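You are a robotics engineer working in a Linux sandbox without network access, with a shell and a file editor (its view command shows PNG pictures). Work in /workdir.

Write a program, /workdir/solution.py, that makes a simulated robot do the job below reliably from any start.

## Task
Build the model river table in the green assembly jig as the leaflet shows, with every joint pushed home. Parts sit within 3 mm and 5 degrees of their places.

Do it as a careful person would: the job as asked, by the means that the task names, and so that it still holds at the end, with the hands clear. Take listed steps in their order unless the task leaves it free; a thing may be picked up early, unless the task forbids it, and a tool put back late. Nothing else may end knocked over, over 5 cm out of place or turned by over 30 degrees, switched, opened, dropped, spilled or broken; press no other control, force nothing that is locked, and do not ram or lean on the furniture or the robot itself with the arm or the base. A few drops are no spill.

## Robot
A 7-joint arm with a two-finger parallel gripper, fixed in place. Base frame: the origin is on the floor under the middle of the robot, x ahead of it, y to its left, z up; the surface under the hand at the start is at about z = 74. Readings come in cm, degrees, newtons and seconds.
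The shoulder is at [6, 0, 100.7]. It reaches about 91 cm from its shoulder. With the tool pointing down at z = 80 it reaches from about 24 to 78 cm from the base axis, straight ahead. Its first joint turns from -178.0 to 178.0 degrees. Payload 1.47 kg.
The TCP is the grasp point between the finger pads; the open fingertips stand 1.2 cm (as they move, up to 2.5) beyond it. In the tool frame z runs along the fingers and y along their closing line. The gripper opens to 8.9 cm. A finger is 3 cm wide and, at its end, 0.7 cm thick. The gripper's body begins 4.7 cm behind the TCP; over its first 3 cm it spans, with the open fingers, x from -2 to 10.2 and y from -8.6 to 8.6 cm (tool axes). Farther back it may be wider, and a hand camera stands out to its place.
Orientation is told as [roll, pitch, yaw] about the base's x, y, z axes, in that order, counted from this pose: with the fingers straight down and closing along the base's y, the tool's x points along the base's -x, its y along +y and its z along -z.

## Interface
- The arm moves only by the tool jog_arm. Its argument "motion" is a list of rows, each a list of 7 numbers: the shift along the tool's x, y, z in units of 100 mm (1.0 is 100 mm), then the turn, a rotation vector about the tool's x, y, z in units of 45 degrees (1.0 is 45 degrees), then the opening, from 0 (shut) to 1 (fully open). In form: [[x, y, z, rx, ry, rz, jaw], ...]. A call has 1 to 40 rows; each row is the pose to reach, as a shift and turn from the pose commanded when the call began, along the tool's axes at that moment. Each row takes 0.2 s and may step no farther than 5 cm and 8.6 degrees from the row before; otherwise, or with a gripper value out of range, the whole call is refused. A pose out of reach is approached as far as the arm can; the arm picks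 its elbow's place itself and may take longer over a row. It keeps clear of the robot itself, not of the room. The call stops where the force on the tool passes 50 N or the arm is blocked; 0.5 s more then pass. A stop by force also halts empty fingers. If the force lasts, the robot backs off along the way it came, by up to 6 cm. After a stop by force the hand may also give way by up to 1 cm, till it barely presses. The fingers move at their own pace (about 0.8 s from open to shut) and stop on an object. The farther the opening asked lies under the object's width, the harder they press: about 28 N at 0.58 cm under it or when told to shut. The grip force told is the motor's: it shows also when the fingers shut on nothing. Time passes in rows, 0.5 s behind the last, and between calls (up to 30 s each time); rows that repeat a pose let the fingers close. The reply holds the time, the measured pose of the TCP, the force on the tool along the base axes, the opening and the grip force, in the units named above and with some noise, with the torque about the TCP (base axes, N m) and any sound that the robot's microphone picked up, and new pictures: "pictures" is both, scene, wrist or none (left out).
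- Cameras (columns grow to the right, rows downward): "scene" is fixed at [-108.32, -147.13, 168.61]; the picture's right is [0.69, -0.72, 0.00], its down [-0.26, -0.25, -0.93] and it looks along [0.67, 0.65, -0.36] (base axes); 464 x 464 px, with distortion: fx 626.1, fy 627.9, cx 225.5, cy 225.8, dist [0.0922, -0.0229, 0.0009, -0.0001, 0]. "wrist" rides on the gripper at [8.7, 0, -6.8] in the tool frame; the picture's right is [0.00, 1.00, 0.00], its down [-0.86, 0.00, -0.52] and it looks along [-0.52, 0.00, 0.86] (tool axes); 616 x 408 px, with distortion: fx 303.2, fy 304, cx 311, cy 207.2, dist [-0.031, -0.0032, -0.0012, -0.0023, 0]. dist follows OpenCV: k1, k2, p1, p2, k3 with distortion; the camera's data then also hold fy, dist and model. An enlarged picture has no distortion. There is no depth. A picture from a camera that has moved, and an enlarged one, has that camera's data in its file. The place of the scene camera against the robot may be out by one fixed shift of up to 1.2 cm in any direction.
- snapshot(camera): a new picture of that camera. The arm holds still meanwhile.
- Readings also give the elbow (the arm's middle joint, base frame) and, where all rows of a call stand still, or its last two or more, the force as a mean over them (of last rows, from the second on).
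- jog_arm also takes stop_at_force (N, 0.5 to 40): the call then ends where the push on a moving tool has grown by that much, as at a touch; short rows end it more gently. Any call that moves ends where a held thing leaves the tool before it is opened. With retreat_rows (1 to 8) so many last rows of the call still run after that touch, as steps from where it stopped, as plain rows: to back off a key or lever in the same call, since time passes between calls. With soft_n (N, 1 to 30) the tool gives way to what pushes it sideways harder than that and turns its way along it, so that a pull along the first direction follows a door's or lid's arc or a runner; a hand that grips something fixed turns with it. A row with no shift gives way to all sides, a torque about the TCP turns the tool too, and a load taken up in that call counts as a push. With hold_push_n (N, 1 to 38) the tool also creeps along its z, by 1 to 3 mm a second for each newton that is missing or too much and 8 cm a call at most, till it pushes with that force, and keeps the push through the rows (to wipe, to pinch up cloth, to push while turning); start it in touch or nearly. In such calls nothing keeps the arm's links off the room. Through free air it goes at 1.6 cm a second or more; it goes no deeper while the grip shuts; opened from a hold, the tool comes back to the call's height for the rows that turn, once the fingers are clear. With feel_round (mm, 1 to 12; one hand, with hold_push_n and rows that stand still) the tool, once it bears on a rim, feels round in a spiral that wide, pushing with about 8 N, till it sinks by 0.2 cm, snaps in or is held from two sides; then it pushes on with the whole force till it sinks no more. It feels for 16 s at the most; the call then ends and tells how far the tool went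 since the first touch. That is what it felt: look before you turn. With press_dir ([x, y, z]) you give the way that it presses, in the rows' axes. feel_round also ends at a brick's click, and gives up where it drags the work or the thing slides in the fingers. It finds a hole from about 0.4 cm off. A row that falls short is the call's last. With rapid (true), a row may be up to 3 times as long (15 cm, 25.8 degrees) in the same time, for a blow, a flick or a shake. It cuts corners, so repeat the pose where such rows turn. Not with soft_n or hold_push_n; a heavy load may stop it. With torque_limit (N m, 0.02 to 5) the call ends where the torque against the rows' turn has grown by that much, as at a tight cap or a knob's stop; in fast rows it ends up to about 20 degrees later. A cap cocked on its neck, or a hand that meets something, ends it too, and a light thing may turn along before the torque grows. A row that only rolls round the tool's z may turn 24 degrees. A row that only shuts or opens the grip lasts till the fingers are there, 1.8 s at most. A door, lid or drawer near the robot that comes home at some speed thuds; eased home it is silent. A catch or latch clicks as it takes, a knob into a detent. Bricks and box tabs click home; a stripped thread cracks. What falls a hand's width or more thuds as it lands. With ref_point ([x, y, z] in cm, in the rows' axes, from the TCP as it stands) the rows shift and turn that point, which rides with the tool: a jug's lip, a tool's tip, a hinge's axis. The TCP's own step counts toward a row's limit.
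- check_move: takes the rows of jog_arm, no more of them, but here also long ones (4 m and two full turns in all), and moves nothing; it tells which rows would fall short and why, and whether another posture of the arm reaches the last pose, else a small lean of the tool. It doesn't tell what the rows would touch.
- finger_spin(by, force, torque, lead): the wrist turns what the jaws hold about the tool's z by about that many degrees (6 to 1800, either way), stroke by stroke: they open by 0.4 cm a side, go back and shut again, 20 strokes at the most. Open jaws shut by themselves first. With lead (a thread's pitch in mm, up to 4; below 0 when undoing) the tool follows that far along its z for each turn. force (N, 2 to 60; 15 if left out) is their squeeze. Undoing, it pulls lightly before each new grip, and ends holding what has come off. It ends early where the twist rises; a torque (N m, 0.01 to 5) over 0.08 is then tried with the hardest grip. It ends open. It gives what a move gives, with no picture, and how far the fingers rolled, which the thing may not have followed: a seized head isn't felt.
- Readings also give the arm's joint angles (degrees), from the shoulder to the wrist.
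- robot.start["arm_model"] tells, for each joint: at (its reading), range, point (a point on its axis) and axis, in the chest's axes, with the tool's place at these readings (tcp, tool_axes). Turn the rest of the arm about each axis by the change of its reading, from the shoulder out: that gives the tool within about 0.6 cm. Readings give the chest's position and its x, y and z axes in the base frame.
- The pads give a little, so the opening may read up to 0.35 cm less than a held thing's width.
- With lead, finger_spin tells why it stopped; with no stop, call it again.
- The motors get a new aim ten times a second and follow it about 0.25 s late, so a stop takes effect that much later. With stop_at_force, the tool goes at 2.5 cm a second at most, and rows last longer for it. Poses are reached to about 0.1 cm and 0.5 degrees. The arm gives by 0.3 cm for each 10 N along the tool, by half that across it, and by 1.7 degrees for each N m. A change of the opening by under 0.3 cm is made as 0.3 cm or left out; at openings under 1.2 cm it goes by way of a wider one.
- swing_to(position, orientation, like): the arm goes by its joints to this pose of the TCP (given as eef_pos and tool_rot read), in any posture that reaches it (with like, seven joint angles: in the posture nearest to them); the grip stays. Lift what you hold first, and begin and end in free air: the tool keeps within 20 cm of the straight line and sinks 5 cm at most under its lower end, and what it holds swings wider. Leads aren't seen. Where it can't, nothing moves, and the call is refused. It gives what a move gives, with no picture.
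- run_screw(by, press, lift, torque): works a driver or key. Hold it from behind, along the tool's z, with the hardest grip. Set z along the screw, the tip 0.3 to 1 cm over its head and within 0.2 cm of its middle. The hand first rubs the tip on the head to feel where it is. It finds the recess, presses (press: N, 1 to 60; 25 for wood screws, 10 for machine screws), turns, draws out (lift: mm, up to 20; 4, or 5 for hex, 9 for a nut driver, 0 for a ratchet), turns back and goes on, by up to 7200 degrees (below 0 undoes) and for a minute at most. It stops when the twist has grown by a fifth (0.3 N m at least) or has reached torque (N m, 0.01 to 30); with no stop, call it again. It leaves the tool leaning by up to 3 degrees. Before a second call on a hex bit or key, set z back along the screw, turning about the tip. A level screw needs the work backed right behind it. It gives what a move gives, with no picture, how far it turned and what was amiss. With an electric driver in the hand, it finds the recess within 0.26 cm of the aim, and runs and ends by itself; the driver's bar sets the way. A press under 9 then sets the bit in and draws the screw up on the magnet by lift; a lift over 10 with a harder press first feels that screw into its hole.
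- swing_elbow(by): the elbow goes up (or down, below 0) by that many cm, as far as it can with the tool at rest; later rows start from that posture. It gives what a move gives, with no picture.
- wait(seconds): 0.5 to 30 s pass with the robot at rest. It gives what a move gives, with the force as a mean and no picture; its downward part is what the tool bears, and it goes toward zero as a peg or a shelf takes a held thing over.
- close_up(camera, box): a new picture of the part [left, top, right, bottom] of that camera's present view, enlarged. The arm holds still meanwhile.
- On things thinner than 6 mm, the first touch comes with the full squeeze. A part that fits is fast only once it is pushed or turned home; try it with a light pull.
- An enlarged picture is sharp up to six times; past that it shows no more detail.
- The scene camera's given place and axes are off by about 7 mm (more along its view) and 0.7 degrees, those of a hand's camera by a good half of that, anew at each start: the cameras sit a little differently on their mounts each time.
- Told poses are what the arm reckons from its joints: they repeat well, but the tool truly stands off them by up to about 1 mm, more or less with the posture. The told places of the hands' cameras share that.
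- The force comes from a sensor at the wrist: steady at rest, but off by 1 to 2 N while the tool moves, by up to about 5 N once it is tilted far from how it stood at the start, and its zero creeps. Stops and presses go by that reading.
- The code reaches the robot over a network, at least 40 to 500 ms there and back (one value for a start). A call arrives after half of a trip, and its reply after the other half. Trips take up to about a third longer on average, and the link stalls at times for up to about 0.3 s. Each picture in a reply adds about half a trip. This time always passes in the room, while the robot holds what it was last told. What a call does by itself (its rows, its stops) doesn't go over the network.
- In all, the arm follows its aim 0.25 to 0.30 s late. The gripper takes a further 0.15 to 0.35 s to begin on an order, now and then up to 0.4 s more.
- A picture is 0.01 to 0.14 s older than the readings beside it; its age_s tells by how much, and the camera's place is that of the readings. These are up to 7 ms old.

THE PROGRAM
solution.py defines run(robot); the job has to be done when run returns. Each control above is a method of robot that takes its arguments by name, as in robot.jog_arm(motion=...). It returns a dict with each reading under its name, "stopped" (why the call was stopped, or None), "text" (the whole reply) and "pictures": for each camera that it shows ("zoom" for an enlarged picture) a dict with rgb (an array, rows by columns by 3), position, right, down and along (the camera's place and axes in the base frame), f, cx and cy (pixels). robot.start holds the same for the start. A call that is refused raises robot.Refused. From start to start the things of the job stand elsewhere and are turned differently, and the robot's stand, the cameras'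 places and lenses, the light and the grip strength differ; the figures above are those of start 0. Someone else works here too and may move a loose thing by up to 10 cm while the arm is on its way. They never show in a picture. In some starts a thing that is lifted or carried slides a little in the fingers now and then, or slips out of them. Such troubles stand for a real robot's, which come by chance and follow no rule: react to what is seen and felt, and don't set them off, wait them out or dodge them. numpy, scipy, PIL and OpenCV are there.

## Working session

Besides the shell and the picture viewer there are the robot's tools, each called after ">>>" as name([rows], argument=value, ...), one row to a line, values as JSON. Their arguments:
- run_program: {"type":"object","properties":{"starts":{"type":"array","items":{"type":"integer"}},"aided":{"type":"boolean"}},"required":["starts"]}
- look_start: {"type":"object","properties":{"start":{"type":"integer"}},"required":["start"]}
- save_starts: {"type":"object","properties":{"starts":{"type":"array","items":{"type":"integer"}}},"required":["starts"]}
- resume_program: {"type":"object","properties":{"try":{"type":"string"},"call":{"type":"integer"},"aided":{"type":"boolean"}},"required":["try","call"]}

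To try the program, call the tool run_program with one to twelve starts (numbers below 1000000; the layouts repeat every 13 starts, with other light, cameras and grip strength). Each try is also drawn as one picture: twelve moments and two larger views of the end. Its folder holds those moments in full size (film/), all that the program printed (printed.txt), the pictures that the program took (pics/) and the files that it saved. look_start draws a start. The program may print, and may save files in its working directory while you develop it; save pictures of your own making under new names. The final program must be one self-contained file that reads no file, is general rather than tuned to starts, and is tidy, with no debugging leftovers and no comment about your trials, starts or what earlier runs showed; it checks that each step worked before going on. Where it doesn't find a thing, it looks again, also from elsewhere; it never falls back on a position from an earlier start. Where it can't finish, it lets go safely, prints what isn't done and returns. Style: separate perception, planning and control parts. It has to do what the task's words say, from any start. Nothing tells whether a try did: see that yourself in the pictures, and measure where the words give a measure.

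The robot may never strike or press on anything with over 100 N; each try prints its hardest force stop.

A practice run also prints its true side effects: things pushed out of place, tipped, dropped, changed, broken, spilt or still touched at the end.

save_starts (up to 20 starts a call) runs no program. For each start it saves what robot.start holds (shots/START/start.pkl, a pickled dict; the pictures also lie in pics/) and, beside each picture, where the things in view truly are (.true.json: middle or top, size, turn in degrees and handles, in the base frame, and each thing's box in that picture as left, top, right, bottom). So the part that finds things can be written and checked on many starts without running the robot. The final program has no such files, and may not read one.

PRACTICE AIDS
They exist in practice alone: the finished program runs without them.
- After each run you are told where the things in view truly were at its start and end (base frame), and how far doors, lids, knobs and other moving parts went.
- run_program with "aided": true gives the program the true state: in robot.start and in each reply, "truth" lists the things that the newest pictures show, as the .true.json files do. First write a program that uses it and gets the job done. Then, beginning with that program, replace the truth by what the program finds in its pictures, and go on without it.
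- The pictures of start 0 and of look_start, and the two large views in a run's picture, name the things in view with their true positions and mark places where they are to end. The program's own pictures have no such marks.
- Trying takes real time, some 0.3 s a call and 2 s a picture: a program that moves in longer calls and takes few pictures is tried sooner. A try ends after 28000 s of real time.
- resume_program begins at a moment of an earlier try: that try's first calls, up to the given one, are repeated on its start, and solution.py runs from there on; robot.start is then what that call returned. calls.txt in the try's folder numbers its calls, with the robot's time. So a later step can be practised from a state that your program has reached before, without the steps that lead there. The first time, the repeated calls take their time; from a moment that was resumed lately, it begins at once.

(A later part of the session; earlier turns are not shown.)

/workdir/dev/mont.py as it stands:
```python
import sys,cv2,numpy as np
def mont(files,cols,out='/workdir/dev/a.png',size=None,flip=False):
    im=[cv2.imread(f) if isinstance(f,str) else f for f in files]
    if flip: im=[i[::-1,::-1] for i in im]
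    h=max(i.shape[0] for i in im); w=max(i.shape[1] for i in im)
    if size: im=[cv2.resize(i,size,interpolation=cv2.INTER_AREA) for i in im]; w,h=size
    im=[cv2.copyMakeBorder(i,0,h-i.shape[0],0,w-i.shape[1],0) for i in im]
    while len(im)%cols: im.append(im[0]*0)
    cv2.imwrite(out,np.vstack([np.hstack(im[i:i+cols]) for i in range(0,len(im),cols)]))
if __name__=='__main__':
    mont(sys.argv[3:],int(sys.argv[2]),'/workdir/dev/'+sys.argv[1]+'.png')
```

```bash
cd /workdir; cat src/60_arm.py src/65_eye.py src/70_hand.py
```

```text
# ======================================================================================
# Control
# ======================================================================================

class Arm:
    """Sends moves to the robot and keeps track of the commanded pose, `aim`."""

    def __init__(self, robot):
        self.robot = robot
        self.kinematics = Kinematics(robot.start)
        self.reading = robot.start
        self.aim = self.pose
        self.opening = min(FULL_GAP, self.gap)

    @property
    def pose(self):
        rotation = Rotation.from_euler("xyz", self.reading["tool_rot"], degrees=True).as_matrix()
        return make_pose(self.reading["eef_pos"], rotation) @ FINGERS_DOWN

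    @property
    def gap(self):
        return self.reading["finger_gap"]

    def call(self, control, **arguments):
        try:
            return control(**arguments)
        except self.robot.Refused as refusal:
            raise Trouble(f"the robot refused a call: {refusal}") from refusal

    def send(self, poses, **options):
        """One call, with a row for each pose. Tells whether it ran to its end."""
        back = invert(self.aim)
        rows = [np.r_[twist_of(back @ pose) / [10, 10, 10, 45, 45, 45], self.opening / FULL_GAP].tolist() for pose in poses]
        self.reading = self.call(self.robot.jog_arm, motion=rows, **{"pictures": "none", **options})
        distance, angle = difference(self.pose, poses[-1])
        ended = not self.reading["stopped"] and distance < 1.5 and angle < 4
        self.aim = poses[-1] if ended else self.nearest_on([self.aim] + poses)
        ended or log("stopped:", self.reading["stopped"], distance, angle, self.reading["contact_force"], self.gap)
        return ended

    def nearest_on(self, poses):
        """A stopped call leaves the aim on the rows' line, as far along as the tool got."""
        line, reached = [pose for a, b in zip(poses, poses[1:]) for pose in [a] + between(a, b, 0.05, 0.5)], self.pose
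        nearest = min(line, key=lambda pose: np.dot(difference(pose, reached), (1, 0.1)))
        return nearest if np.dot(difference(nearest, reached), (1, 0.1)) < 0.5 else reached

    def follow(self, poses, **options):
        """Goes through the poses, in as many calls as that takes."""
        batch = []
        for pose in poses:
            if len(batch) == 40 or (batch and difference(self.aim, pose)[1] > 150):
                if not self.send(batch, **options):
                    return False
                batch = []
            batch.append(pose)
        return self.send(batch, **options)

    def rest(self, rows=2, **options):
        return self.send([self.aim] * rows, **options)

    def set_opening(self, gap):
        if gap != self.opening:
            self.opening = gap
            self.rest(1)
            self.rest(2)

    def swing(self, goal):
        """Goes by the joints, into the posture with the elbow above the line to the hand."""
        joints = self.kinematics.posture(goal)
        if joints is None:
            return False
        goal is self.aim and np.abs(wrap(joints - self.reading["joint angles"])).max() > 25 and log("swing by", joints - self.reading["joint angles"])
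        angles = Rotation.from_matrix((goal @ FINGERS_DOWN)[:3, :3]).as_euler("xyz", degrees=True)
        self.reading = self.call(self.robot.swing_to, position=goal[:3, 3].tolist(), orientation=angles.tolist(), like=joints.tolist())
        self.aim = self.pose if self.reading["stopped"] else goal
        return not self.reading["stopped"]


class Eye:
    """Takes pictures with the hand camera and measures things in them."""

    def __init__(self, arm):
        self.arm = arm
        self.mount_error = np.eye(4)
        self.tint = bench_tint(self.shot(arm.robot.start["pictures"]["wrist"]))

    def shot(self, picture, enlarged=False):
        return Shot(picture, self.mount_error, self.arm.gap, enlarged)

    def look(self):
        self.arm.rest(3, pictures="wrist")
        return self.shot(self.arm.reading["pictures"]["wrist"])

    def enlarge(self, wide, pixel, factor):
        size = np.array(wide.rgb.shape[1::-1], float)
        corner = np.clip(pixel - size / factor / 2, 0, size - size / factor)
        reply = self.arm.call(self.arm.robot.close_up, camera="wrist", box=np.r_[corner, corner + size / factor].tolist())
        return self.shot(reply["pictures"]["zoom"], enlarged=True)

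    def details(self, wide, points, most):
        """Enlarged pictures that between them show most of the points."""
        pixels, depth = wide.project(points)
        factor = np.clip(np.median(depth) / wide.focal[0] / 0.018, 2, 6)
        half = np.array(wide.rgb.shape[1::-1]) / factor / 2 * 0.92
        shots, left = [], pixels
        while len(shots) < most and len(left) > 0.08 * len(pixels):
            middles = np.concatenate([left[::5] + half * offset for offset in ((0, 0), (0, 0.8), (0, -0.8), (0.8, 0), (-0.8, 0))])
            inside = (np.abs(left - middles[:, None]) < half).all(2)
            chosen = inside[inside.sum(1).argmax()]
            shots.append(self.enlarge(wide, (left[chosen].min(0) + left[chosen].max(0)) / 2, factor))
            left = left[~chosen]
        return shots

    def photograph(self, things, others, most=3, wide=None):
        """The present view, and enlarged pictures of what it shows of the things."""
        wide = wide or self.look()
        points = np.concatenate([carry(thing.pose, thing.kind.shape.points[visible_edges(thing.kind.shape, thing.pose, wide, occluding(others, thing))])
                                 for thing in things])
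        return [wide] + (self.details(wide, points, most) if len(points) >= 8 else [])


class Hand:
    """Moves the hand, and the part in it, among the things on the bench."""
    NUDGES = ((0, 0), (0, 0), (0.1, 0), (-0.1, 0), (0, 0.1), (0, -0.1), (0.17, 0.12), (-0.17, -0.12), (0.17, -0.12), (-0.17, 0.12))

    def __init__(self, arm, eye, planner):
        self.arm, self.eye, self.planner, self.world = arm, eye, planner, planner.world
        self.held = None        # the part in the fingers,
        self.hold = None        # its pose in the tool's frame,
        self.width = 0.0        # its width between them,
        self.origin = None      # and the pose that it was taken from

    def move(self, poses, **options):
        """Tells whether the move ran to its end."""
        ended = self.arm.follow(poses, **options)
        self.check_hold(ended)
        return ended

    def line(self, goal, step, **options):
        return self.move(between(self.arm.aim, goal, step), **options)

    def check_hold(self, ended=True):
        if self.held is None:
            return
        if not ended:
            self.arm.rest(3)
        self.held.pose = self.arm.pose @ self.hold
        if self.arm.gap < 0.5 * self.width:
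            thing, self.held = self.held, None
            thing.lost = True
            raise Trouble(f"the {thing.kind.name} slipped out of the fingers")

    def travel(self, goal):
        gap, load = (self.width, self.held.kind.shape.boxes.at(self.hold)) if self.held else (self.arm.opening, None)
        route = self.planner.route(self.arm.aim, goal, gap, self.world.obstacles(self.held), load)
        if route is None:
            raise Trouble("there is no clear way")
        across, down = route
        if self.move(across):
            swung = self.arm.swing(self.arm.aim)
            self.check_hold(swung)
            if swung and self.move(down):
                return
        raise Trouble("a move was stopped on the way")

    def withdraw(self, distance=4.0):
        """Backs out along the fingers, or else straight up, as far as there is room."""
        start, obstacles = self.arm.aim, self.world.obstacles(self.held)
        ways = [between(start, goal, 1.0) for goal in (backed(start, distance), shift(z=distance) @ start, backed(start, distance / 2))]
        self.move(max(ways, key=lambda way: min(0.08, *(self.planner.room(pose, self.arm.gap, obstacles) for pose in way))))

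    def spread(self):
        """Opens the empty fingers fully, so that they hide little; first it makes room for that."""
        for _ in range(3):
            if self.arm.opening == FULL_GAP or self.planner.room(self.arm.aim, FULL_GAP, self.world.obstacles()) > 0.3:
                break
            self.withdraw(3.0)
        self.arm.set_opening(FULL_GAP)

    def take(self, thing, grip, opening):
        """Takes a part and lifts it a little."""
        arm, goal, name = self.arm, thing.pose @ grip.tool, thing.kind.name
        arm.set_opening(opening)
        self.travel(backed(goal, 4))
        arrived = self.line(goal, 0.5, stop_at_force=8)
        fit = refit(thing, [self.eye.look()], self.world.others(thing), IN_PLACE, 0.4)
        log("at grip", name, grip.cost, opening, arrived, twist_of(invert(goal) @ arm.pose), fit.support, fit.weakest, twist_of(invert(thing.pose) @ fit.pose))
        if arrived and fit.sound:
            arm.set_opening(0)
            log("shut", arm.gap, grip.width, arm.reading["gripper_force"], arm.reading["contact_force"])
            if -0.45 < arm.gap - grip.width < opening - grip.width - 0.2:
                self.held, self.width, self.origin = thing, arm.gap, thing.pose
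                self.hold = invert(arm.pose) @ thing.pose @ grip.settling
                self.line(shift(z=2.0) @ arm.aim, 0.5)
                if self.measure_hold():
                    return
                self.line(goal, 0.3, stop_at_force=4)
                self.held = None
            arm.set_opening(opening)
        self.withdraw()
        thing.lost = True
        raise Trouble(f"the {name} is not where it was")

    def measure_hold(self):
        """Finds how the part sits in the fingers; tells whether the pictures showed it."""
        thing, wide = self.held, self.eye.look()
        self.check_hold()
        thing.pose, others = wide.tool @ self.hold, self.world.others(thing)
        shots = self.eye.photograph([thing], others, wide=wide)
        fit = fit_held(thing, wide.tool, shots, others)
        keep("hold", thing, self.world, shots, fit)
        log("hold", twist_of(invert(wide.tool) @ fit.pose @ invert(self.hold)), fit.support, fit.weakest)
        if fit.sound:
            thing.pose, self.hold = fit.pose, invert(wide.tool) @ fit.pose
        return fit.sound

    def lower(self, poses, force, step=0.15):
        """Takes the held part through the poses, till it meets something."""
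        tools = [self.arm.aim] + [pose @ invert(self.hold) for pose in poses]
        return self.move([tool for a, b in zip(tools, tools[1:]) for tool in between(a, b, step, 0.5)], stop_at_force=force)

    def release(self):
        thing, obstacles = self.held, self.world.obstacles(self.held)
        self.held = None
        self.arm.set_opening(self.planner.opening(self.arm.aim, self.width, obstacles, (0.6, 0.45)) or self.width + 0.6)
        self.withdraw()
        return thing

    def insert(self, step, seat):
        """Lowers the held part into its joint; where it meets the rim, it tries again a little aside."""
        world, name = self.world, step.kind.name
        self.travel(world.target(step, seat, step.entry + 2.0) @ invert(self.hold))
        for nudge in self.NUDGES:
            if not self.measure_hold() or not self.planner.can_fit(step, seat, invert(self.hold), self.width, world.obstacles(self.held), -0.1):
                raise Trouble(f"the {name} has shifted in the fingers")
            lowest = release_height(step, invert(self.hold), self.width)
            aside = shift(*world.jig.pose[:3, :2] @ nudge)
            way = [aside @ pose for pose in world.way_in(step, seat, lowest - step.overtravel)]
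            self.lower(way[:1], 5, 0.5)
            self.arm.rest(2)
            log("hover", nudge, twist_of(invert(way[0]) @ self.arm.pose @ self.hold))
            self.lower(way[1:], 4)
            height = self.height_over(seat) - lowest
            log("down", height, twist_of(invert(way[-1]) @ self.held.pose), self.arm.reading["contact_force"])
            if height > 0.15 and self.measure_hold():
                height = self.height_over(seat) - lowest
            if 0.15 < height < min(0.9, step.entry - 0.3):
                self.lower([shift(z=-height - step.overtravel) @ self.held.pose], step.push, 0.1)
                height = self.height_over(seat) - lowest
                log("pushed", height, twist_of(invert(way[-1]) @ self.held.pose), self.arm.reading["contact_force"])
            if height < min(0.9, step.entry - 0.3):
                self.held.pose = shift(z=-lowest) @ self.held.pose
                self.held.step, self.held.seat = step, seat
                return self.release()
            self.lower([pose for pose in way[::-1] if pose[2, 3] > self.held.pose[2, 3] + 0.2] + [shift(z=0.7) @ way[0]], 15, 0.4)
        raise Trouble(f"the {name} does not go into its joint")

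    def height_over(self, seat):
        return self.held.middle[2] - carry(seat, self.held.kind.shape.centre)[2]

    def set_down(self, pose):
        self.travel(shift(z=2.0) @ pose @ invert(self.hold))
        self.measure_hold()
        self.lower([shift(z=1.5) @ pose], 5, 0.5)
        self.lower([shift(z=-0.2) @ pose], 4)
        self.held.pose = pose
        self.release()

    def press(self, thing):
        """Presses a fitted part home with the shut fingers, where it stands highest."""
        tops, homes = (carry(pose, thing.step.pads) for pose in (thing.pose, thing.seat))
        for pad in np.argsort(homes[:, 2] - tops[:, 2]):
            height, tool = tops[pad, 2] - homes[pad, 2], self.planner.choose_press(thing, tops[pad])
            if height > 0.12 and tool is not None:
                self.arm.set_opening(0)
                self.travel(shift(z=1.5) @ tool)
                self.line(shift(z=-height - thing.step.overtravel - 0.1) @ tool, 0.1, stop_at_force=thing.step.push)
                log("pressed", height, self.arm.pose[2, 3] - tool[2, 3], self.arm.reading["contact_force"])
                self.line(shift(z=3) @ tool, 0.5)
```

```bash
cd /workdir; cat src/75_scout.py src/80_job.py; ls runs; ls dev
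```

```text
class Scout:
    """Takes the camera to where it can see things, and keeps the world's record of them true."""
    ON_THE_BENCH = {FOOT: 2, RAIL: 1, STRETCHER: 1, BEARER: 2, WALNUT: 2, RIVER: 1, HOLDER: 1}
    UNCALIBRATED = (1, 1, 0.3, 0.3, 0.3, 5)
    SAFE_HEIGHT = BENCH + 39

    def __init__(self, hand):
        self.hand, self.arm, self.eye, self.planner, self.world = hand, hand.arm, hand.eye, hand.planner, hand.world

    def overview(self, azimuth, radius=55):
        """A picture from high above the bench, in this direction from the shoulder."""
        point = carry(shift(*self.arm.kinematics.shoulder[:2], BENCH) @ turn(z=azimuth), (radius, -10, 0))
        goal = view_pose(point, 51, azimuth - 90, 15)
        if self.arm.aim[2, 3] < self.SAFE_HEIGHT - 0.5:
            self.hand.travel(goal)
        elif not self.arm.swing(goal):
            raise Trouble("a move was stopped on the way")
        return self.eye.look()

    def overviews(self, radius=55, offsets=range(-54, 73, 18)):
        azimuth = self.arm.kinematics.polar(self.world.jig.pose)[1]
        return [self.overview(azimuth + offset, radius) for offset in offsets]

    def find_jig(self):
        start = self.arm.kinematics.polar(self.arm.aim)[1]
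        for offset in (0, 25, -25, 50, -50, 75, -75, 100, -100):
            shot = self.overview(start + offset)
            found = identify(PlanView([shot], self.eye.tint, shot.eye, 45), {JIG: 1}, [], self.UNCALIBRATED)
            if found:
                return found[0]
        raise Trouble("the jig is nowhere to be seen")

    def survey(self):
        """Finds the jig, the leaflet and the parts, and measures how the camera sits on the hand."""
        arm, world, eye = self.arm, self.world, self.eye
        arm.set_opening(FULL_GAP)
        self.hand.line(shift(z=max(0, self.SAFE_HEIGHT - arm.aim[2, 3])) @ arm.aim, 3.0)
        jig = world.jig = self.find_jig()
        shots = self.overviews()
        plan = PlanView(shots, eye.tint, jig.middle, 72)
        jig.pose = (identify(plan, {JIG: 1}, [], self.UNCALIBRATED) or [jig])[0].pose
        jig.pose = max(jig.pose, jig.pose @ turn(z=180), key=lambda pose: pose[:2, 1] @ jig.middle[:2])
        jig.pose = shift(z=JIG_PLATE) @ resting(jig.pose)
        world.things = [jig] + find_leaflet(plan, jig.pose)
        self.take_stock(plan, self.UNCALIBRATED)
        self.calibrate()
        for shot in shots:
            shot.pose = shot.told @ eye.mount_error
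        for thing in world.others(jig):
            if thing.kind not in (LEG, WEDGE):
                thing.pose = refit(thing, nearest_shots(shots, thing.middle, 3), [], ON_BENCH, 1.2, guess=resting(thing.pose)).pose
        world.things = [thing for thing in world.things if thing.kind not in (LEG, WEDGE)]
        self.take_stock(plan, ON_BENCH)
        for radius in (65, 42):
            if self.missing():
                plan.shots += self.overviews(radius, range(-81, 100, 18))
                self.take_stock(plan, ON_BENCH)
        if self.missing():
            raise Trouble("not found: " + ", ".join(kind.name for kind in self.missing()))
        world.clutter = find_clutter(plan, world.things)
        world.set_bounds()

    def missing(self):
        counts = {kind: count - len(self.world.loose(kind)) for kind, count in self.ON_THE_BENCH.items()}
        return {kind: count for kind, count in counts.items() if count}

    def take_stock(self, plan, leeway):
        world = self.world
        world.things += identify(plan, self.missing(), world.things, leeway)
        if world.loose(HOLDER) and not world.loose(LEG):
            world.things += holder_contents(plan.shots, world.loose(HOLDER)[0], self.eye.tint)

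    def calibrate(self):
        """Looks at the jig's four screws from all round."""
        jig, eye, sightings = self.world.jig, self.eye, []
        azimuth, screws = self.arm.kinematics.polar(jig.pose)[1], carry(jig.pose, JIG_SCREWS)
        for turned, distance in ((0, 25), (27, 29), (-14, 22)):
            for yaw, pitch in ((45, 0), (100, 22), (155, -10), (205, 22), (260, -10), (315, 15)):
                if self.visit(view_pose(jig.pose[:3, 3], distance, azimuth + yaw + turned, pitch)):
                    wide = eye.look()
                    for screw in np.nonzero(wide.sees(screws))[0]:
                        shot = eye.enlarge(wide, wide.project(screws[screw])[0], 6)
                        pixel = screw_cross(shot, screws[screw], eye.tint)
                        sightings += [] if pixel is None else [(shot, screw, pixel)]
            if len(sightings) >= 14:
                mount_error, pose, misses = calibrate(sightings, jig.pose)
                log("calibration", len(sightings), twist_of(mount_error), twist_of(pose), np.percentile(misses, [50, 80, 100]))
                if (misses < 0.05).sum() >= 13:
                    eye.mount_error, jig.pose, jig.seat = mount_error, pose, pose
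                    return
        raise Trouble("the camera could not be measured against the jig")

    def visit(self, pose):
        """Goes to a view pose with the fingers spread, if there is room there and a way to it."""
        if pose is None:
            return False
        self.hand.spread()
        obstacles = self.world.obstacles()
        if self.planner.room(pose, FULL_GAP, obstacles) < 1.0 or not self.planner.route(self.arm.aim, pose, FULL_GAP, obstacles):
            return False
        self.hand.travel(pose)
        return True

    def sight(self, thing, grip):
        """Measures a loose part closely, from above the grip that is meant for it."""
        goal, others = thing.pose @ grip.tool, self.world.others(thing)
        poses = [self.planner.raised(backed(goal, back), goal[2, 3] + height) for back, height in ((4, 8), (8, 12), (12, 17))]
        if not any(self.visit(raised[0]) for raised in poses if raised):
            raise Trouble(f"there is no view of the {thing.kind.name}")
        shots = self.eye.photograph([thing], others)
        fit = refit(thing, shots, others, self.world.leeway(thing), 0.9)
        keep("sight", thing, self.world, shots, fit)
        log("sight", thing.kind.name, twist_of(invert(thing.pose) @ fit.pose), fit.support, fit.weakest)
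        if not fit.sound:
            thing.lost = True
            raise Trouble(f"the {thing.kind.name} is not where it was")
        thing.pose = fit.pose

    def inspect(self, things):
        """Measures fitted parts: a single one from two sides, several from four."""
        world, shots = self.world, []
        corners = np.concatenate([thing.boxes.corners() for thing in things])
        middle, size = (corners.min(0) + corners.max(0)) / 2, np.ptp(corners, axis=0).max()
        outer = carry(invert(world.jig.pose), middle)[0]
        views = (((-40, -25), (35, -30), (145, -30), (220, -25)) if len(things) > 1 else ((225, -5), (140, -15)) if outer > 3
                 else ((-45, -5), (40, -15)) if outer < -3 else ((-55, -5), (235, -15)))
        for facing, pitch in views:
            if self.visit(self.planner.viewpoint(middle, 15 + 0.4 * size, pitch, heading(world.jig.pose[:3, 0]) + facing)):
                shots += self.eye.photograph(things, world.others())
        fits = [fit_in_place(thing, shots, world.others(thing)) for thing in things]
        for thing, fit in zip(things, fits):
            keep("inspect", thing, world, shots, fit)
            log("inspect", thing.kind.name, twist_of(invert(world.jig.pose) @ fit.pose @ invert(thing.seat) @ world.jig.pose @ shift(*thing.step.seat[:3, 3])) - np.r_[thing.step.seat[:3, 3], 0, 0, 0], fit.support, fit.weakest, fit.seen)
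        return fits

    def search(self, thing):
        """Looks for a lost part round where it was last, then over the whole bench."""
        world, point = self.world, np.r_[thing.middle[:2], BENCH]
        azimuth, shots = self.arm.kinematics.polar(thing.pose)[1], []
        for turned in (100, 260, 0):
            if self.visit(self.planner.viewpoint(point, 38, 10, azimuth + turned)):
                shots.append(self.eye.look())
        keep("search", thing, world, shots, Fit(thing.pose))
        found = identify(PlanView(shots, self.eye.tint, point, 32), {thing.kind: 1}, world.others(thing))
        if not found:
            found = identify(PlanView(self.overviews(), self.eye.tint, world.jig.middle, 72), {thing.kind: 1}, world.others(thing))
        if not found:
            raise Trouble(f"the {thing.kind.name} is nowhere to be seen")
        log("moved by", twist_of(invert(thing.pose) @ found[0].pose))
        thing.pose, thing.lost = found[0].pose, False


# ======================================================================================
# The job
# ======================================================================================

class Job:
    """Works through the leaflet; after a setback it looks again and goes on from what it finds."""
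    SETBACKS = 25

    def __init__(self, robot):
        self.world = World()
        arm = Arm(robot)
        self.planner = Planner(arm.kinematics, self.world)
        self.hand = Hand(arm, Eye(arm), self.planner)
        self.scout = Scout(self.hand)
        self.reviewed = set()   # the stages at which the whole assembly was found in order

    def build(self):
        """Tells whether the table was finished."""
        for _ in range(self.SETBACKS):
            try:
                while self.advance():
                    checkpoint(self)
                return True
            except Trouble as trouble:
                print(f"Setback: {trouble}.")
                self.reviewed.clear()
                checkpoint(self)
        return False

    def advance(self):
        """Does the next thing that is due; tells whether there was one."""
        world, steps = self.world, self.world.open_steps()
        lost = [thing for thing in world.things if thing.lost]
        stage = steps[0].kind if steps else None
        if world.area is None:
            self.scout.survey()
        elif self.hand.held:
            self.put_away()
        elif lost:
            self.scout.search(lost[0])
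        elif seated := world.find_seated():
            thing, thing.step, thing.seat = seated
            self.secure([thing])
        elif stage in (WALNUT, None) and stage not in self.reviewed:
            self.secure(world.fitted())
            self.reviewed.add(stage)
        elif not steps:
            return False
        elif thing := self.planner.hemmed_in():
            self.relocate(thing)
        else:
            self.fit(steps[0])
        return True

    def fit(self, step):
        """Fits a part for the step, or else moves what has to be moved before it can."""
        planner = self.planner
        parts = sorted(self.world.loose(step.kind), key=lambda thing: planner.kinematics.polar(thing.pose)[0])
        for thing in parts:
            if choice := planner.choose_grip(thing, step):
                log("==== step", self.world.steps.index(step), step.kind.name, "t", self.hand.arm.reading["time_s"])
                self.scout.sight(thing, choice[0])
                if choice := planner.choose_grip(thing, step):
                    grip, opening, seat = choice
                    self.hand.take(thing, grip, opening)
                    self.secure([self.hand.insert(step, seat)])
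                    return
        for thing in parts:
            if planner.choose_clasp(thing):
                return self.relocate(thing)
        for thing in parts:
            if neighbour := planner.in_the_way(thing):
                return self.relocate(neighbour, away_from=[thing])
        raise Trouble(f"the hand can't get at the {step.kind.name}")

    def relocate(self, thing, away_from=()):
        log("==== relocate", thing.kind.name, "t", self.hand.arm.reading["time_s"])
        self.scout.sight(thing, self.planner.choose_clasp(thing)[0])
        clasp = self.planner.choose_clasp(thing)
        if clasp is None:
            raise Trouble(f"the hand can't get at the {thing.kind.name}")
        self.hand.take(thing, *clasp)
        self.put_away(away_from)

    def put_away(self, away_from=()):
        """Sets the held part down where it can be taken for its step."""
        hand = self.hand
        spot = self.planner.choose_spot(hand.held, hand.hold, hand.width, away_from)
        log("spot", None if spot is None else twist_of(spot))
        hand.set_down(hand.origin if spot is None else spot)

    def secure(self, things):
        """Checks that fitted parts are home, presses those that stand proud, and gives up those that are out."""
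        for thing, fit in zip(things, self.scout.inspect(things)):
            if len(things) > 1 and (not fit.sound or not is_home(Thing(thing.kind, fit.pose, thing.step, thing.seat))):
                fit, = self.scout.inspect([thing])
            for presses_left in (2, 1, 0):
                if fit.sound:
                    thing.pose = fit.pose
                if not (fit.sound and presses_left and stands_proud(thing)):
                    break
                self.hand.press(thing)
                fit, = self.scout.inspect([thing])
            if is_missing(fit) or not is_home(thing):
                self.world.loosen(thing)
                thing.lost = not fit.sound
                raise Trouble(f"the {thing.kind.name} is not in its seat")


002_start1
003_start11
004_start11
005_start11
006_start11
007_start11
008_start11
009_start11
010_start0
010_start1
010_start10
010_start11
010_start2
010_start3
010_start4
010_start5
010_start6
010_start7
010_start8
010_start9
011_start11
012_start11
013_start11
014_start11
015_start0
015_start5
016_start0
016_start5
a.png
b.png
base.py
build.sh
c.png
cal.py
lay.py
lib.py
lib_add.py
m_scene.png
m_wrist.png
mont.py
ov.py
rect.py
refit.py
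show.py
src_v1
t1.py
t10.py
t11.py
t12.py
t13.py
t14.py
t15.py
t16.py
t17.py
t18.py
t19.py
t2.py
t3.py
t4.py
t5.py
t6.py
t7.py
t8.py
t9.py
world0.pkl
world1.pkl
world10.pkl
world11.pkl
world2.pkl
world3.pkl
world4.pkl
world5.pkl
world6.pkl
world7.pkl
world8.pkl
world9.pkl
x_dev.py
x_hand.py
x_state.py
x_survey.py
```

```bash
cd /workdir; tail -60 runs/016_start5/printed.txt | cut -c1-220; echo; ls runs/016_start5 | head -20; cat dev/lib.py dev/show.py; ls runs/002_start1 runs/002_start1/pics | head -40
```

```text
at grip bearer 0.0 4.2 True [ 0.01 -0.01 -0.03  0.11 -0.09  0.18] 0.63 0.54 [ 0.03  0.04 -0.02  0.1  -0.14 -0.01]
shut 2.6 2.6 27.6 [0.2, 0.0, -0.1]
[k47] hold [ 0.02 -0.02 -0.    0.01 -0.07  0.05] 0.78 0.67
[k48] hold [ 0.01 -0.   -0.01 -0.07 -0.02  0.03] 0.7 0.51
hover (0, 0) [-0.05  0.02  0.05  0.3  -0.04 -0.15]
down 0.02 [-0.03 -0.03  0.22  0.2  -0.04 -0.15] [-0.7, -0.4, 3.4]
[k49] inspect bearer [-0.12  0.06 -0.01  0.04  0.93  0.23] 0.82 0.69 372.4
[c597]
==== step 9 bearer t 824.2
[k50] sight bearer [-0.16  0.06  0.01 -0.   -0.01 -0.  ] 0.81 0.77
at grip bearer 0.0 4.2 True [ 0.02 -0.02 -0.06  0.12  0.02  0.1 ] 0.64 0.5 [-0.02  0.02 -0.01 -0.04 -0.11  0.01]
shut 2.6 2.6 28.2 [0.2, 0.2, 0.0]
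[k51] hold [ 0.01 -0.03  0.    0.03 -0.06  0.03] 0.8 0.75
[k52] hold [ 0.   -0.   -0.   -0.04 -0.02 -0.02] 0.72 0.53
hover (0, 0) [-0.   -0.01  0.01  0.04  0.07 -0.24]
down -0.02 [-0.04  0.01  0.18  0.14 -0.03 -0.24] [-0.1, -0.5, 1.9]
[k53] inspect bearer [-0.08  0.05 -0.02 -0.11 -0.75 -0.03] 0.81 0.72 379.4
[c642]
[k54] inspect foot [-0.05  0.06 -0.02 -0.12  0.12  0.08] 0.83 0.74 114.4
[k55] inspect foot [-0.03  0.02 -0.01  0.11  0.16  0.22] 0.85 0.77 95.8
[k56] inspect foot rail [-0.04  0.08 -0.01  0.33 -0.06  0.13] 0.8 0.46 127.4
[k57] inspect leg [-0.08  0.09 -0.01  0.12 -0.14  0.11] 0.78 0.66 128.2
[k58] inspect leg [-0.02  0.04  0.   -0.07 -0.15 -0.08] 0.76 0.62 122.0
[k59] inspect stretcher [-0.04  0.05 -0.01 -0.29 -0.07 -0.  ] 0.79 0.44 223.4
[k60] inspect wedge [-0.15  0.11 -0.27  0.22 -0.24 -0.11] 0.63 0.41 26.1
[k61] inspect wedge [ 0.01  0.14 -0.18  1.02  0.27 -0.71] 0.62 0.24 24.5
[k62] inspect bearer [-0.08  0.1  -0.01 -0.02  0.19  0.21] 0.73 0.62 254.8
[k63] inspect bearer [-0.09  0.04 -0.01  0.03 -0.15  0.03] 0.76 0.69 338.2
[c671]
==== step 10 walnut half t 911.4
[k64] sight walnut half [ 0.06 -0.09 -0.13  0.    0.01  0.18] 0.97 0.92
at grip walnut half 2.0 7.96 True [ 0.04  0.03 -0.04  0.18  0.1   0.24] 0.88 0.68 [ 0.03 -0.04  0.07  1.52 -0.28 -0.19]
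shut 6.32 6.36 27.3 [-0.1, -0.5, 0.5]
[k65] hold [-0.    0.04 -0.04 -0.12 -0.1  -0.03] 0.89 0.76
[k66] hold [ 0.02  0.01 -0.01 -0.08  0.01  0.04] 0.8 0.64
hover (0, 0) [-0.02  0.06 -0.   -0.22  0.26  0.11]
down -0.04 [-0.04  0.09  0.01 -0.22  0.16  0.21] [0.1, -0.5, -1.7]
[k67] inspect walnut half [ 0.05  0.21 -1.19  4.87 -3.5   0.83] 0.2 0.08 214.75
Setback: the walnut half is not in its seat.
[c719]
swing by [ 19.95  -2.42 -29.    -0.2   14.54   0.52  -7.9 ]
swing by [-21.61  -3.58  34.1    0.32 -17.1   -0.39   9.42]
[k68] Setback: the walnut half is nowhere to be seen.
[c752]
swing by [-32.34  -8.03  49.8    0.11 -27.44  -0.9   14.91]
swing by [ 20.25  -2.72 -29.6    0.1   15.04   0.22  -8.3 ]
swing by [-22.61  -3.98  35.8    0.02 -17.9   -0.29   9.82]
[k69] Setback: the walnut half is nowhere to be seen.
[c786]
swing by [-32.14  -8.23  49.9    0.51 -27.64  -1.4   15.21]
swing by [ 20.55  -2.62 -30.2   -0.2   15.34   0.52  -8.2 ]
swing by [-21.81  -3.18  34.1   -0.58 -16.9    0.21   9.62]
[k70] Setback: the walnut half is nowhere to be seen.
[c820]
swing by [-32.24  -7.93  49.7    0.01 -27.34  -1.    15.21]
swing by [ 20.75  -2.42 -30.2   -0.6   15.04   0.82  -8.2 ]
swing by [-22.11  -3.48  34.6   -0.08 -17.    -0.09   9.42]
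[k71] Setback: the walnut half is nowhere to be seen.
[c854]
RESULT False open ['walnut half', 'walnut half', 'river'] cpu 102

c0071.pkl
c0117.pkl
c0144.pkl
c0176.pkl
c0201.pkl
c0214.pkl
c0261.pkl
c0310.pkl
c0354.pkl
c0399.pkl
c0450.pkl
c0491.pkl
c0550.pkl
c0597.pkl
c0642.pkl
c0671.pkl
c0719.pkl
c0752.pkl
c0786.pkl
c0820.pkl
import glob,sys,pickle,time
sys.path.insert(0,'/workdir/dev')
exec(''.join(open(f).read() for f in sorted(glob.glob('/workdir/src/[0-9]*.py'))+['/workdir/dev/x_state.py']))
from mont import mont
np.set_printoptions(precision=3,suppress=True,linewidth=160)
X11=pose_of([0.189,0.375,-0.101,0.3,-0.11,-0.222])
def pk(f): return list(pickle.load(open(f,'rb'))['pictures'].values())[0]
def LS(n,ids,run='007_start11'): return [Shot(pk(f'/workdir/runs/{run}/{n}_{i}.pkl'),X11,8.88) for i in ids]
def draw(shot,items,occ=(),sc=1):
    im=np.ascontiguousarray(cv2.resize(shot.rgb[...,::-1],None,fx=sc,fy=sc,interpolation=cv2.INTER_CUBIC))
    for shape,pose in items:
        v=visible_edges(shape,pose,shot,occ)
        for p in shot.project(carry(pose,shape.points[v]))[0]:
            cv2.circle(im,tuple(int(round(x)) for x in ((p+.5)*sc-.5)*16),12,(255,255,0),-1,cv2.LINE_AA,4)
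    return im
def edge_report(shape,pose,shots,occ=(),sym=True):
    rows={}
    for shot in shots:
        v=visible_edges(shape,pose,shot,occ)
        if v.sum()<8: continue
        m=match_edges(shape,pose,np.eye(4),shot,v,0.08)
        tan={tuple(p):t for p,t in zip(shape.points,shape.tangents)}
        for p,o,s,sl in zip(m.points,m.offsets,m.strengths,m.slopes):
            t=tan[tuple(p)]; ax=np.argmax(np.abs(t))
            if abs(t[ax])<0.999: key=('slant',)
            else: key=('xyz'[ax],)+tuple(np.round(np.abs(np.delete(p,ax)),2))
            k=np.argmin(np.abs(o)+10*(s<0.2))
            sg=np.sign(p+1e-9)
            if s[k]>0.2 and abs(o[k])<0.12: rows.setdefault(key,[]).append((*(sl[:3]*sg),o[k]))
    for k,r in sorted(rows.items(),key=str):
        r=np.array(r)
        if len(r)>6:
            d=np.linalg.solve(r[:,:3].T@r[:,:3]+0.03*len(r)*np.eye(3),r[:,:3].T@r[:,3])
            print('   ',k[0],np.array(k[1:]),len(r),d, ' <<<' if np.abs(d).max()>0.015 else '')
def survey_shots(s,run='010',X=np.eye(4)):
    d=pickle.load(open(f'/workdir/runs/{run}_start{s}/survey.pkl','rb'))
    out=[]
    for r in d['views']:
        out.append(Shot(r['pictures']['wrist'],X,r['finger_gap']))
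    th={}
    for r in [d['start']]+d['views']:
        for t in r['truth']: th[(t['name'],tuple(t['centre']))]=t
    return out,list(th.values())
KINDS = {k.name: k for k in (FOOT, RAIL, LEG, STRETCHER, WEDGE, BEARER, WALNUT, RIVER, JIG, HOLDER, LEAFLET)}
def load_world(s):
    w=World(); w.things=[Thing(KINDS[n],p) for n,p in pickle.load(open(f'/workdir/dev/world{s}.pkl','rb'))]
    for t in w.things:
        z={JIG:74.9,LEG:74.8,WEDGE:74.8}.get(t.kind,74)
        t.pose=shift(*t.pose[:2,3],z)@turn(z=heading(t.pose[:3,0]))
    w.jig=w.things[0]; w.jig.seat=w.jig.pose
    k=Kinematics(pickle.load(open(f'/workdir/shots/{s}/start.pkl','rb')))
    return w,Planner(k,w)
def load_keep(f):
    d=pickle.load(open(f,'rb')); shots=[]
    for p in d['shots']:
        s=Shot.__new__(Shot); s.__dict__.update(p); s.fingers=Boxes(**p['fingers']); s._blurred={}; shots.append(s)
    d['shots']=shots; d['kind']=KINDS[d['kind']]; d['others']=[Thing(KINDS[n],p,seat=q) for n,p,q in d['others']]
    return d

NAMES={'table foot':FOOT,'table leg':LEG,'tusk wedge':WEDGE,'top bearer':BEARER,'walnut top half':WALNUT,'foot rail':RAIL,'slotted stretcher':STRETCHER,'resin river':RIVER,'slotted block':HOLDER}
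def true_world(s):
    w,pl=load_world(s); tr=survey_shots(s)[1]; ds=[]
    for t in w.things:
        c=[np.array(x['centre'][:2])-t.middle[:2] for x in tr if NAMES.get(x['name']) is t.kind]
        if c:
            d=min(c,key=np.linalg.norm); t.pose=shift(*d)@t.pose; ds.append(d)
    for t in w.things:
        if t.kind in(JIG,LEAFLET): t.pose=shift(*np.mean(ds,0))@t.pose
    w.jig.seat=w.jig.pose; w.set_bounds()
    return w,pl
def plan_pic(w,extra=(),sc=7):
    im=np.full((int(150*sc*0.75),int(160*sc*0.8),3),255,np.uint8)
    def px(p): return np.round(np.c_[(64-p[:,1])*sc,(105-p[:,0])*sc]).astype(np.int32)
    for r in (30,60,72): cv2.circle(im,tuple(map(int,px(np.array([[6.,0]]))[0])),r*sc,(200,200,200))
    for boxes,col in [(t.boxes,(0,0,0) if t.seat is None else (0,140,0)) for t in w.things]+[(w.clutter,(255,0,255))]+[(e,(0,0,255)) for e in extra]:
        for c in boxes.corners().reshape(-1,8,3): cv2.polylines(im,[cv2.convexHull(px(c))],True,col)
    for t in w.things: cv2.putText(im,t.kind.name[:3],tuple(map(int,px(t.middle[None])[0])),0,.45,(255,0,0))
    return im
# show.py RUN COLS k[:i,j]... [-n no overlay] [-w wide only]
from lib import *
def load_k(run,k):
    d=undump(glob.glob(f'/workdir/runs/{run}/k{int(k):03d}_*')[0])
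    if isinstance(d['shots'],int): d['shots']=undump(glob.glob(f"/workdir/runs/{run}/k{d['shots']:03d}_*")[0])['shots']
    return d
if __name__=='__main__':
    run,cols=sys.argv[1],int(sys.argv[2]); ims=[]
    for a in sys.argv[3:]:
        if a[0]=='-': continue
        k,_,idx=a.partition(':'); d=load_k(run,k); t=d['thing']
        shots=[d['shots'][int(i)] for i in idx.split(',')] if idx else [s for s in d['shots'] if not('-w' in sys.argv and s.enlarged)]
        for s in shots: ims.append(draw(s,[] if '-n' in sys.argv else [(t.kind.shape,d['pose'])],occluding(d['world'].others(t),t)))
    mont(ims,cols)
runs/002_start1:
pics

runs/002_start1/pics:
000_scene.json
000_scene.png
000_wrist.json
000_wrist.png
```

View /workdir/start0/pics/000_scene.png

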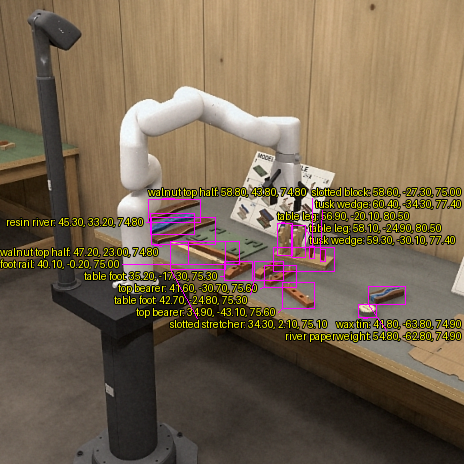

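```bash
cd /workdir; ls pics | head -30; cat dev/t12.py; ls runs/003_start11 runs/004_start11 runs/005_start11 | head -60; cd dev; python3 show.py 016_start5 2 67 -w; ls -t *.png | head -3; cat mont.py
```

```text
from lib import *
R='/workdir/runs/012_start11'
for n in (35,40):
    d=load_keep(glob.glob(R+f'/k{n:03d}*')[0]); jig=[t for t in d['others'] if t.kind is JIG][0].pose
    sg=np.sign(carry(invert(jig),d['pose'][:3,3])[0])
    g=jig@turn(z=90-90*sg)@shift(10.6,0,4.4)@turn(y=3.85)
    f=fit_pose(WEDGE.shape,g,d['shots'],(.2,.2,.4,2,2,2),0.3,occluding(d['others']))
    print(n,twist_of(invert(jig@turn(z=90-90*sg))@f.pose),f.support,f.weakest,f.spread)
    for t in d['others']:
        if t.seat is not None and t.kind in(LEG,STRETCHER):
            ff=fit_pose(t.kind.shape,t.pose,d['shots'],(.1,.1,.1,1,1,1),0.2,occluding([o for o in d['others'] if o is not t])+[(WEDGE.shape,f.pose)])
            print('   ',t.kind.name,twist_of(invert(jig@turn(z=90-90*sg))@ff.pose),round(ff.support,2),round(ff.seen))
# leaflet
P=[((-14,-8,0),(93,707)),((14,-8,0),(1145,1097)),((14,8,0),(1566,777)),((-14,-8,-.9),(93,738)),((14,-8,-.9),(1145,1131)),((14,8,-.9),(1566,810)),
((13.5,-.8,7.75),(1316,635)),((13.5,.8,7.75),(1357,604)),((13.5,-.8,5.55),(1315,720)),((10.1,-2.8,12.63),(1137,437)),((8.9,-2.8,12.63),(1091,421)),
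((10.1,-4.7,11.05),(1086,537)),((10.1,4.7,11.05),(1333,350)),((-8.9,-2.8,12.63),(424,169)),((-8.9,-4.7,11.05),(374,266)),((-8.9,4.7,11.05),(620,80)),((-8.87,-1.2,7.75),(468,333)),((-8.87,-1.2,5.55),(467,412))]
X=np.array([p for p,_ in P]);U=np.array([u for _,u in P],float)
def pr(m,X):
    h=np.c_[X,np.ones(len(X))]@np.r_[m,1].reshape(3,4).T; return h[:,:2]/h[:,2:]
A=np.linalg.lstsq(np.c_[X,np.ones(len(X))],U,rcond=None)[0].T
m=least_squares(lambda m:(pr(m,X)-U).ravel(),np.r_[A.ravel(),0,0,0],x_scale='jac').x
im=cv2.imread('/workdir/runs/004_start11/p6.png')[170:408,150:480]
ims=[]
for z in (None,4.6,4.3):
    c=cv2.resize(im,None,fx=10,fy=10,interpolation=cv2.INTER_CUBIC)
    if z:
        items=[(WEDGE.shape,shift(10.6,0,z)@turn(y=3.85)),(LEG.shape,shift(9.5,0,1.25)@turn(z=90)),(STRETCHER.shape,shift(z=5.55))]
        eye=np.array([560,-820,600.])
        for sh,po in items:
            w=carry(po,sh.points); v=np.ones(len(w),bool)
            for s2,p2 in items: v&=~s2.hide(carry(invert(p2),eye),carry(invert(p2),w))
            for p in pr(m,w[v])*2: cv2.circle(c,tuple(int(x) for x in p),2,(255,255,0),-1)
    ims.append(c[760:1560,2200:2800])
mont(ims,3)
runs/003_start11:
calls.txt
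film
film.png
leaf.pkl
leaf_wrist.png
leafz.pkl
leafz_zoom.png
pics
printed.txt
solution.py

runs/004_start11:
calls.txt
film
film.png
l1.pkl
l1_zoom.png
l2.pkl
l2_zoom.png
leaf.pkl
leaf_wrist.png
p0.png
p1.png
p2.png
p3.png
p4.png
p5.png
p6.png
p7.png
pics
printed.txt
solution.py

runs/005_start11:
calls.txt
film
film.png
j0.pkl
j0_0.pkl
j0_0_zoom.png
j0_1.pkl
j0_1_zoom.png
j0_2.pkl
j0_2_zoom.png
j0_3.pkl
j0_3_zoom.png
j0_wrist.png
j1.pkl
j1_0.pkl
j1_0_zoom.png
j1_1.pkl
j1_1_zoom.png
j1_2.pkl
j1_2_zoom.png
j1_3.pkl
j1_3_zoom.png
j1_wrist.png
j2.pkl
j2_0.pkl
a.png
b.png
c.png
import sys,cv2,numpy as np
def mont(files,cols,out='/workdir/dev/a.png',size=None,flip=False):
    im=[cv2.imread(f) if isinstance(f,str) else f for f in files]
    if flip: im=[i[::-1,::-1] for i in im]
    h=max(i.shape[0] for i in im); w=max(i.shape[1] for i in im)
    if size: im=[cv2.resize(i,size,interpolation=cv2.INTER_AREA) for i in im]; w,h=size
    im=[cv2.copyMakeBorder(i,0,h-i.shape[0],0,w-i.shape[1],0) for i in im]
    while len(im)%cols: im.append(im[0]*0)
    cv2.imwrite(out,np.vstack([np.hstack(im[i:i+cols]) for i in range(0,len(im),cols)]))
if __name__=='__main__':
    mont(sys.argv[3:],int(sys.argv[2]),'/workdir/dev/'+sys.argv[1]+'.png')
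```

```bash
cd /workdir/dev; cp a.png b.png; (echo "from lib import *"; sed -n '13,$p' t12.py) > t19.py; python3 t19.py; cp a.png c.png; python3 mont.py a 2 ../runs/004_start11/p6.png ../runs/004_start11/p5.png ../runs/004_start11/p7.png ../runs/004_start11/l1_zoom.png
```

```text
(no output)
```

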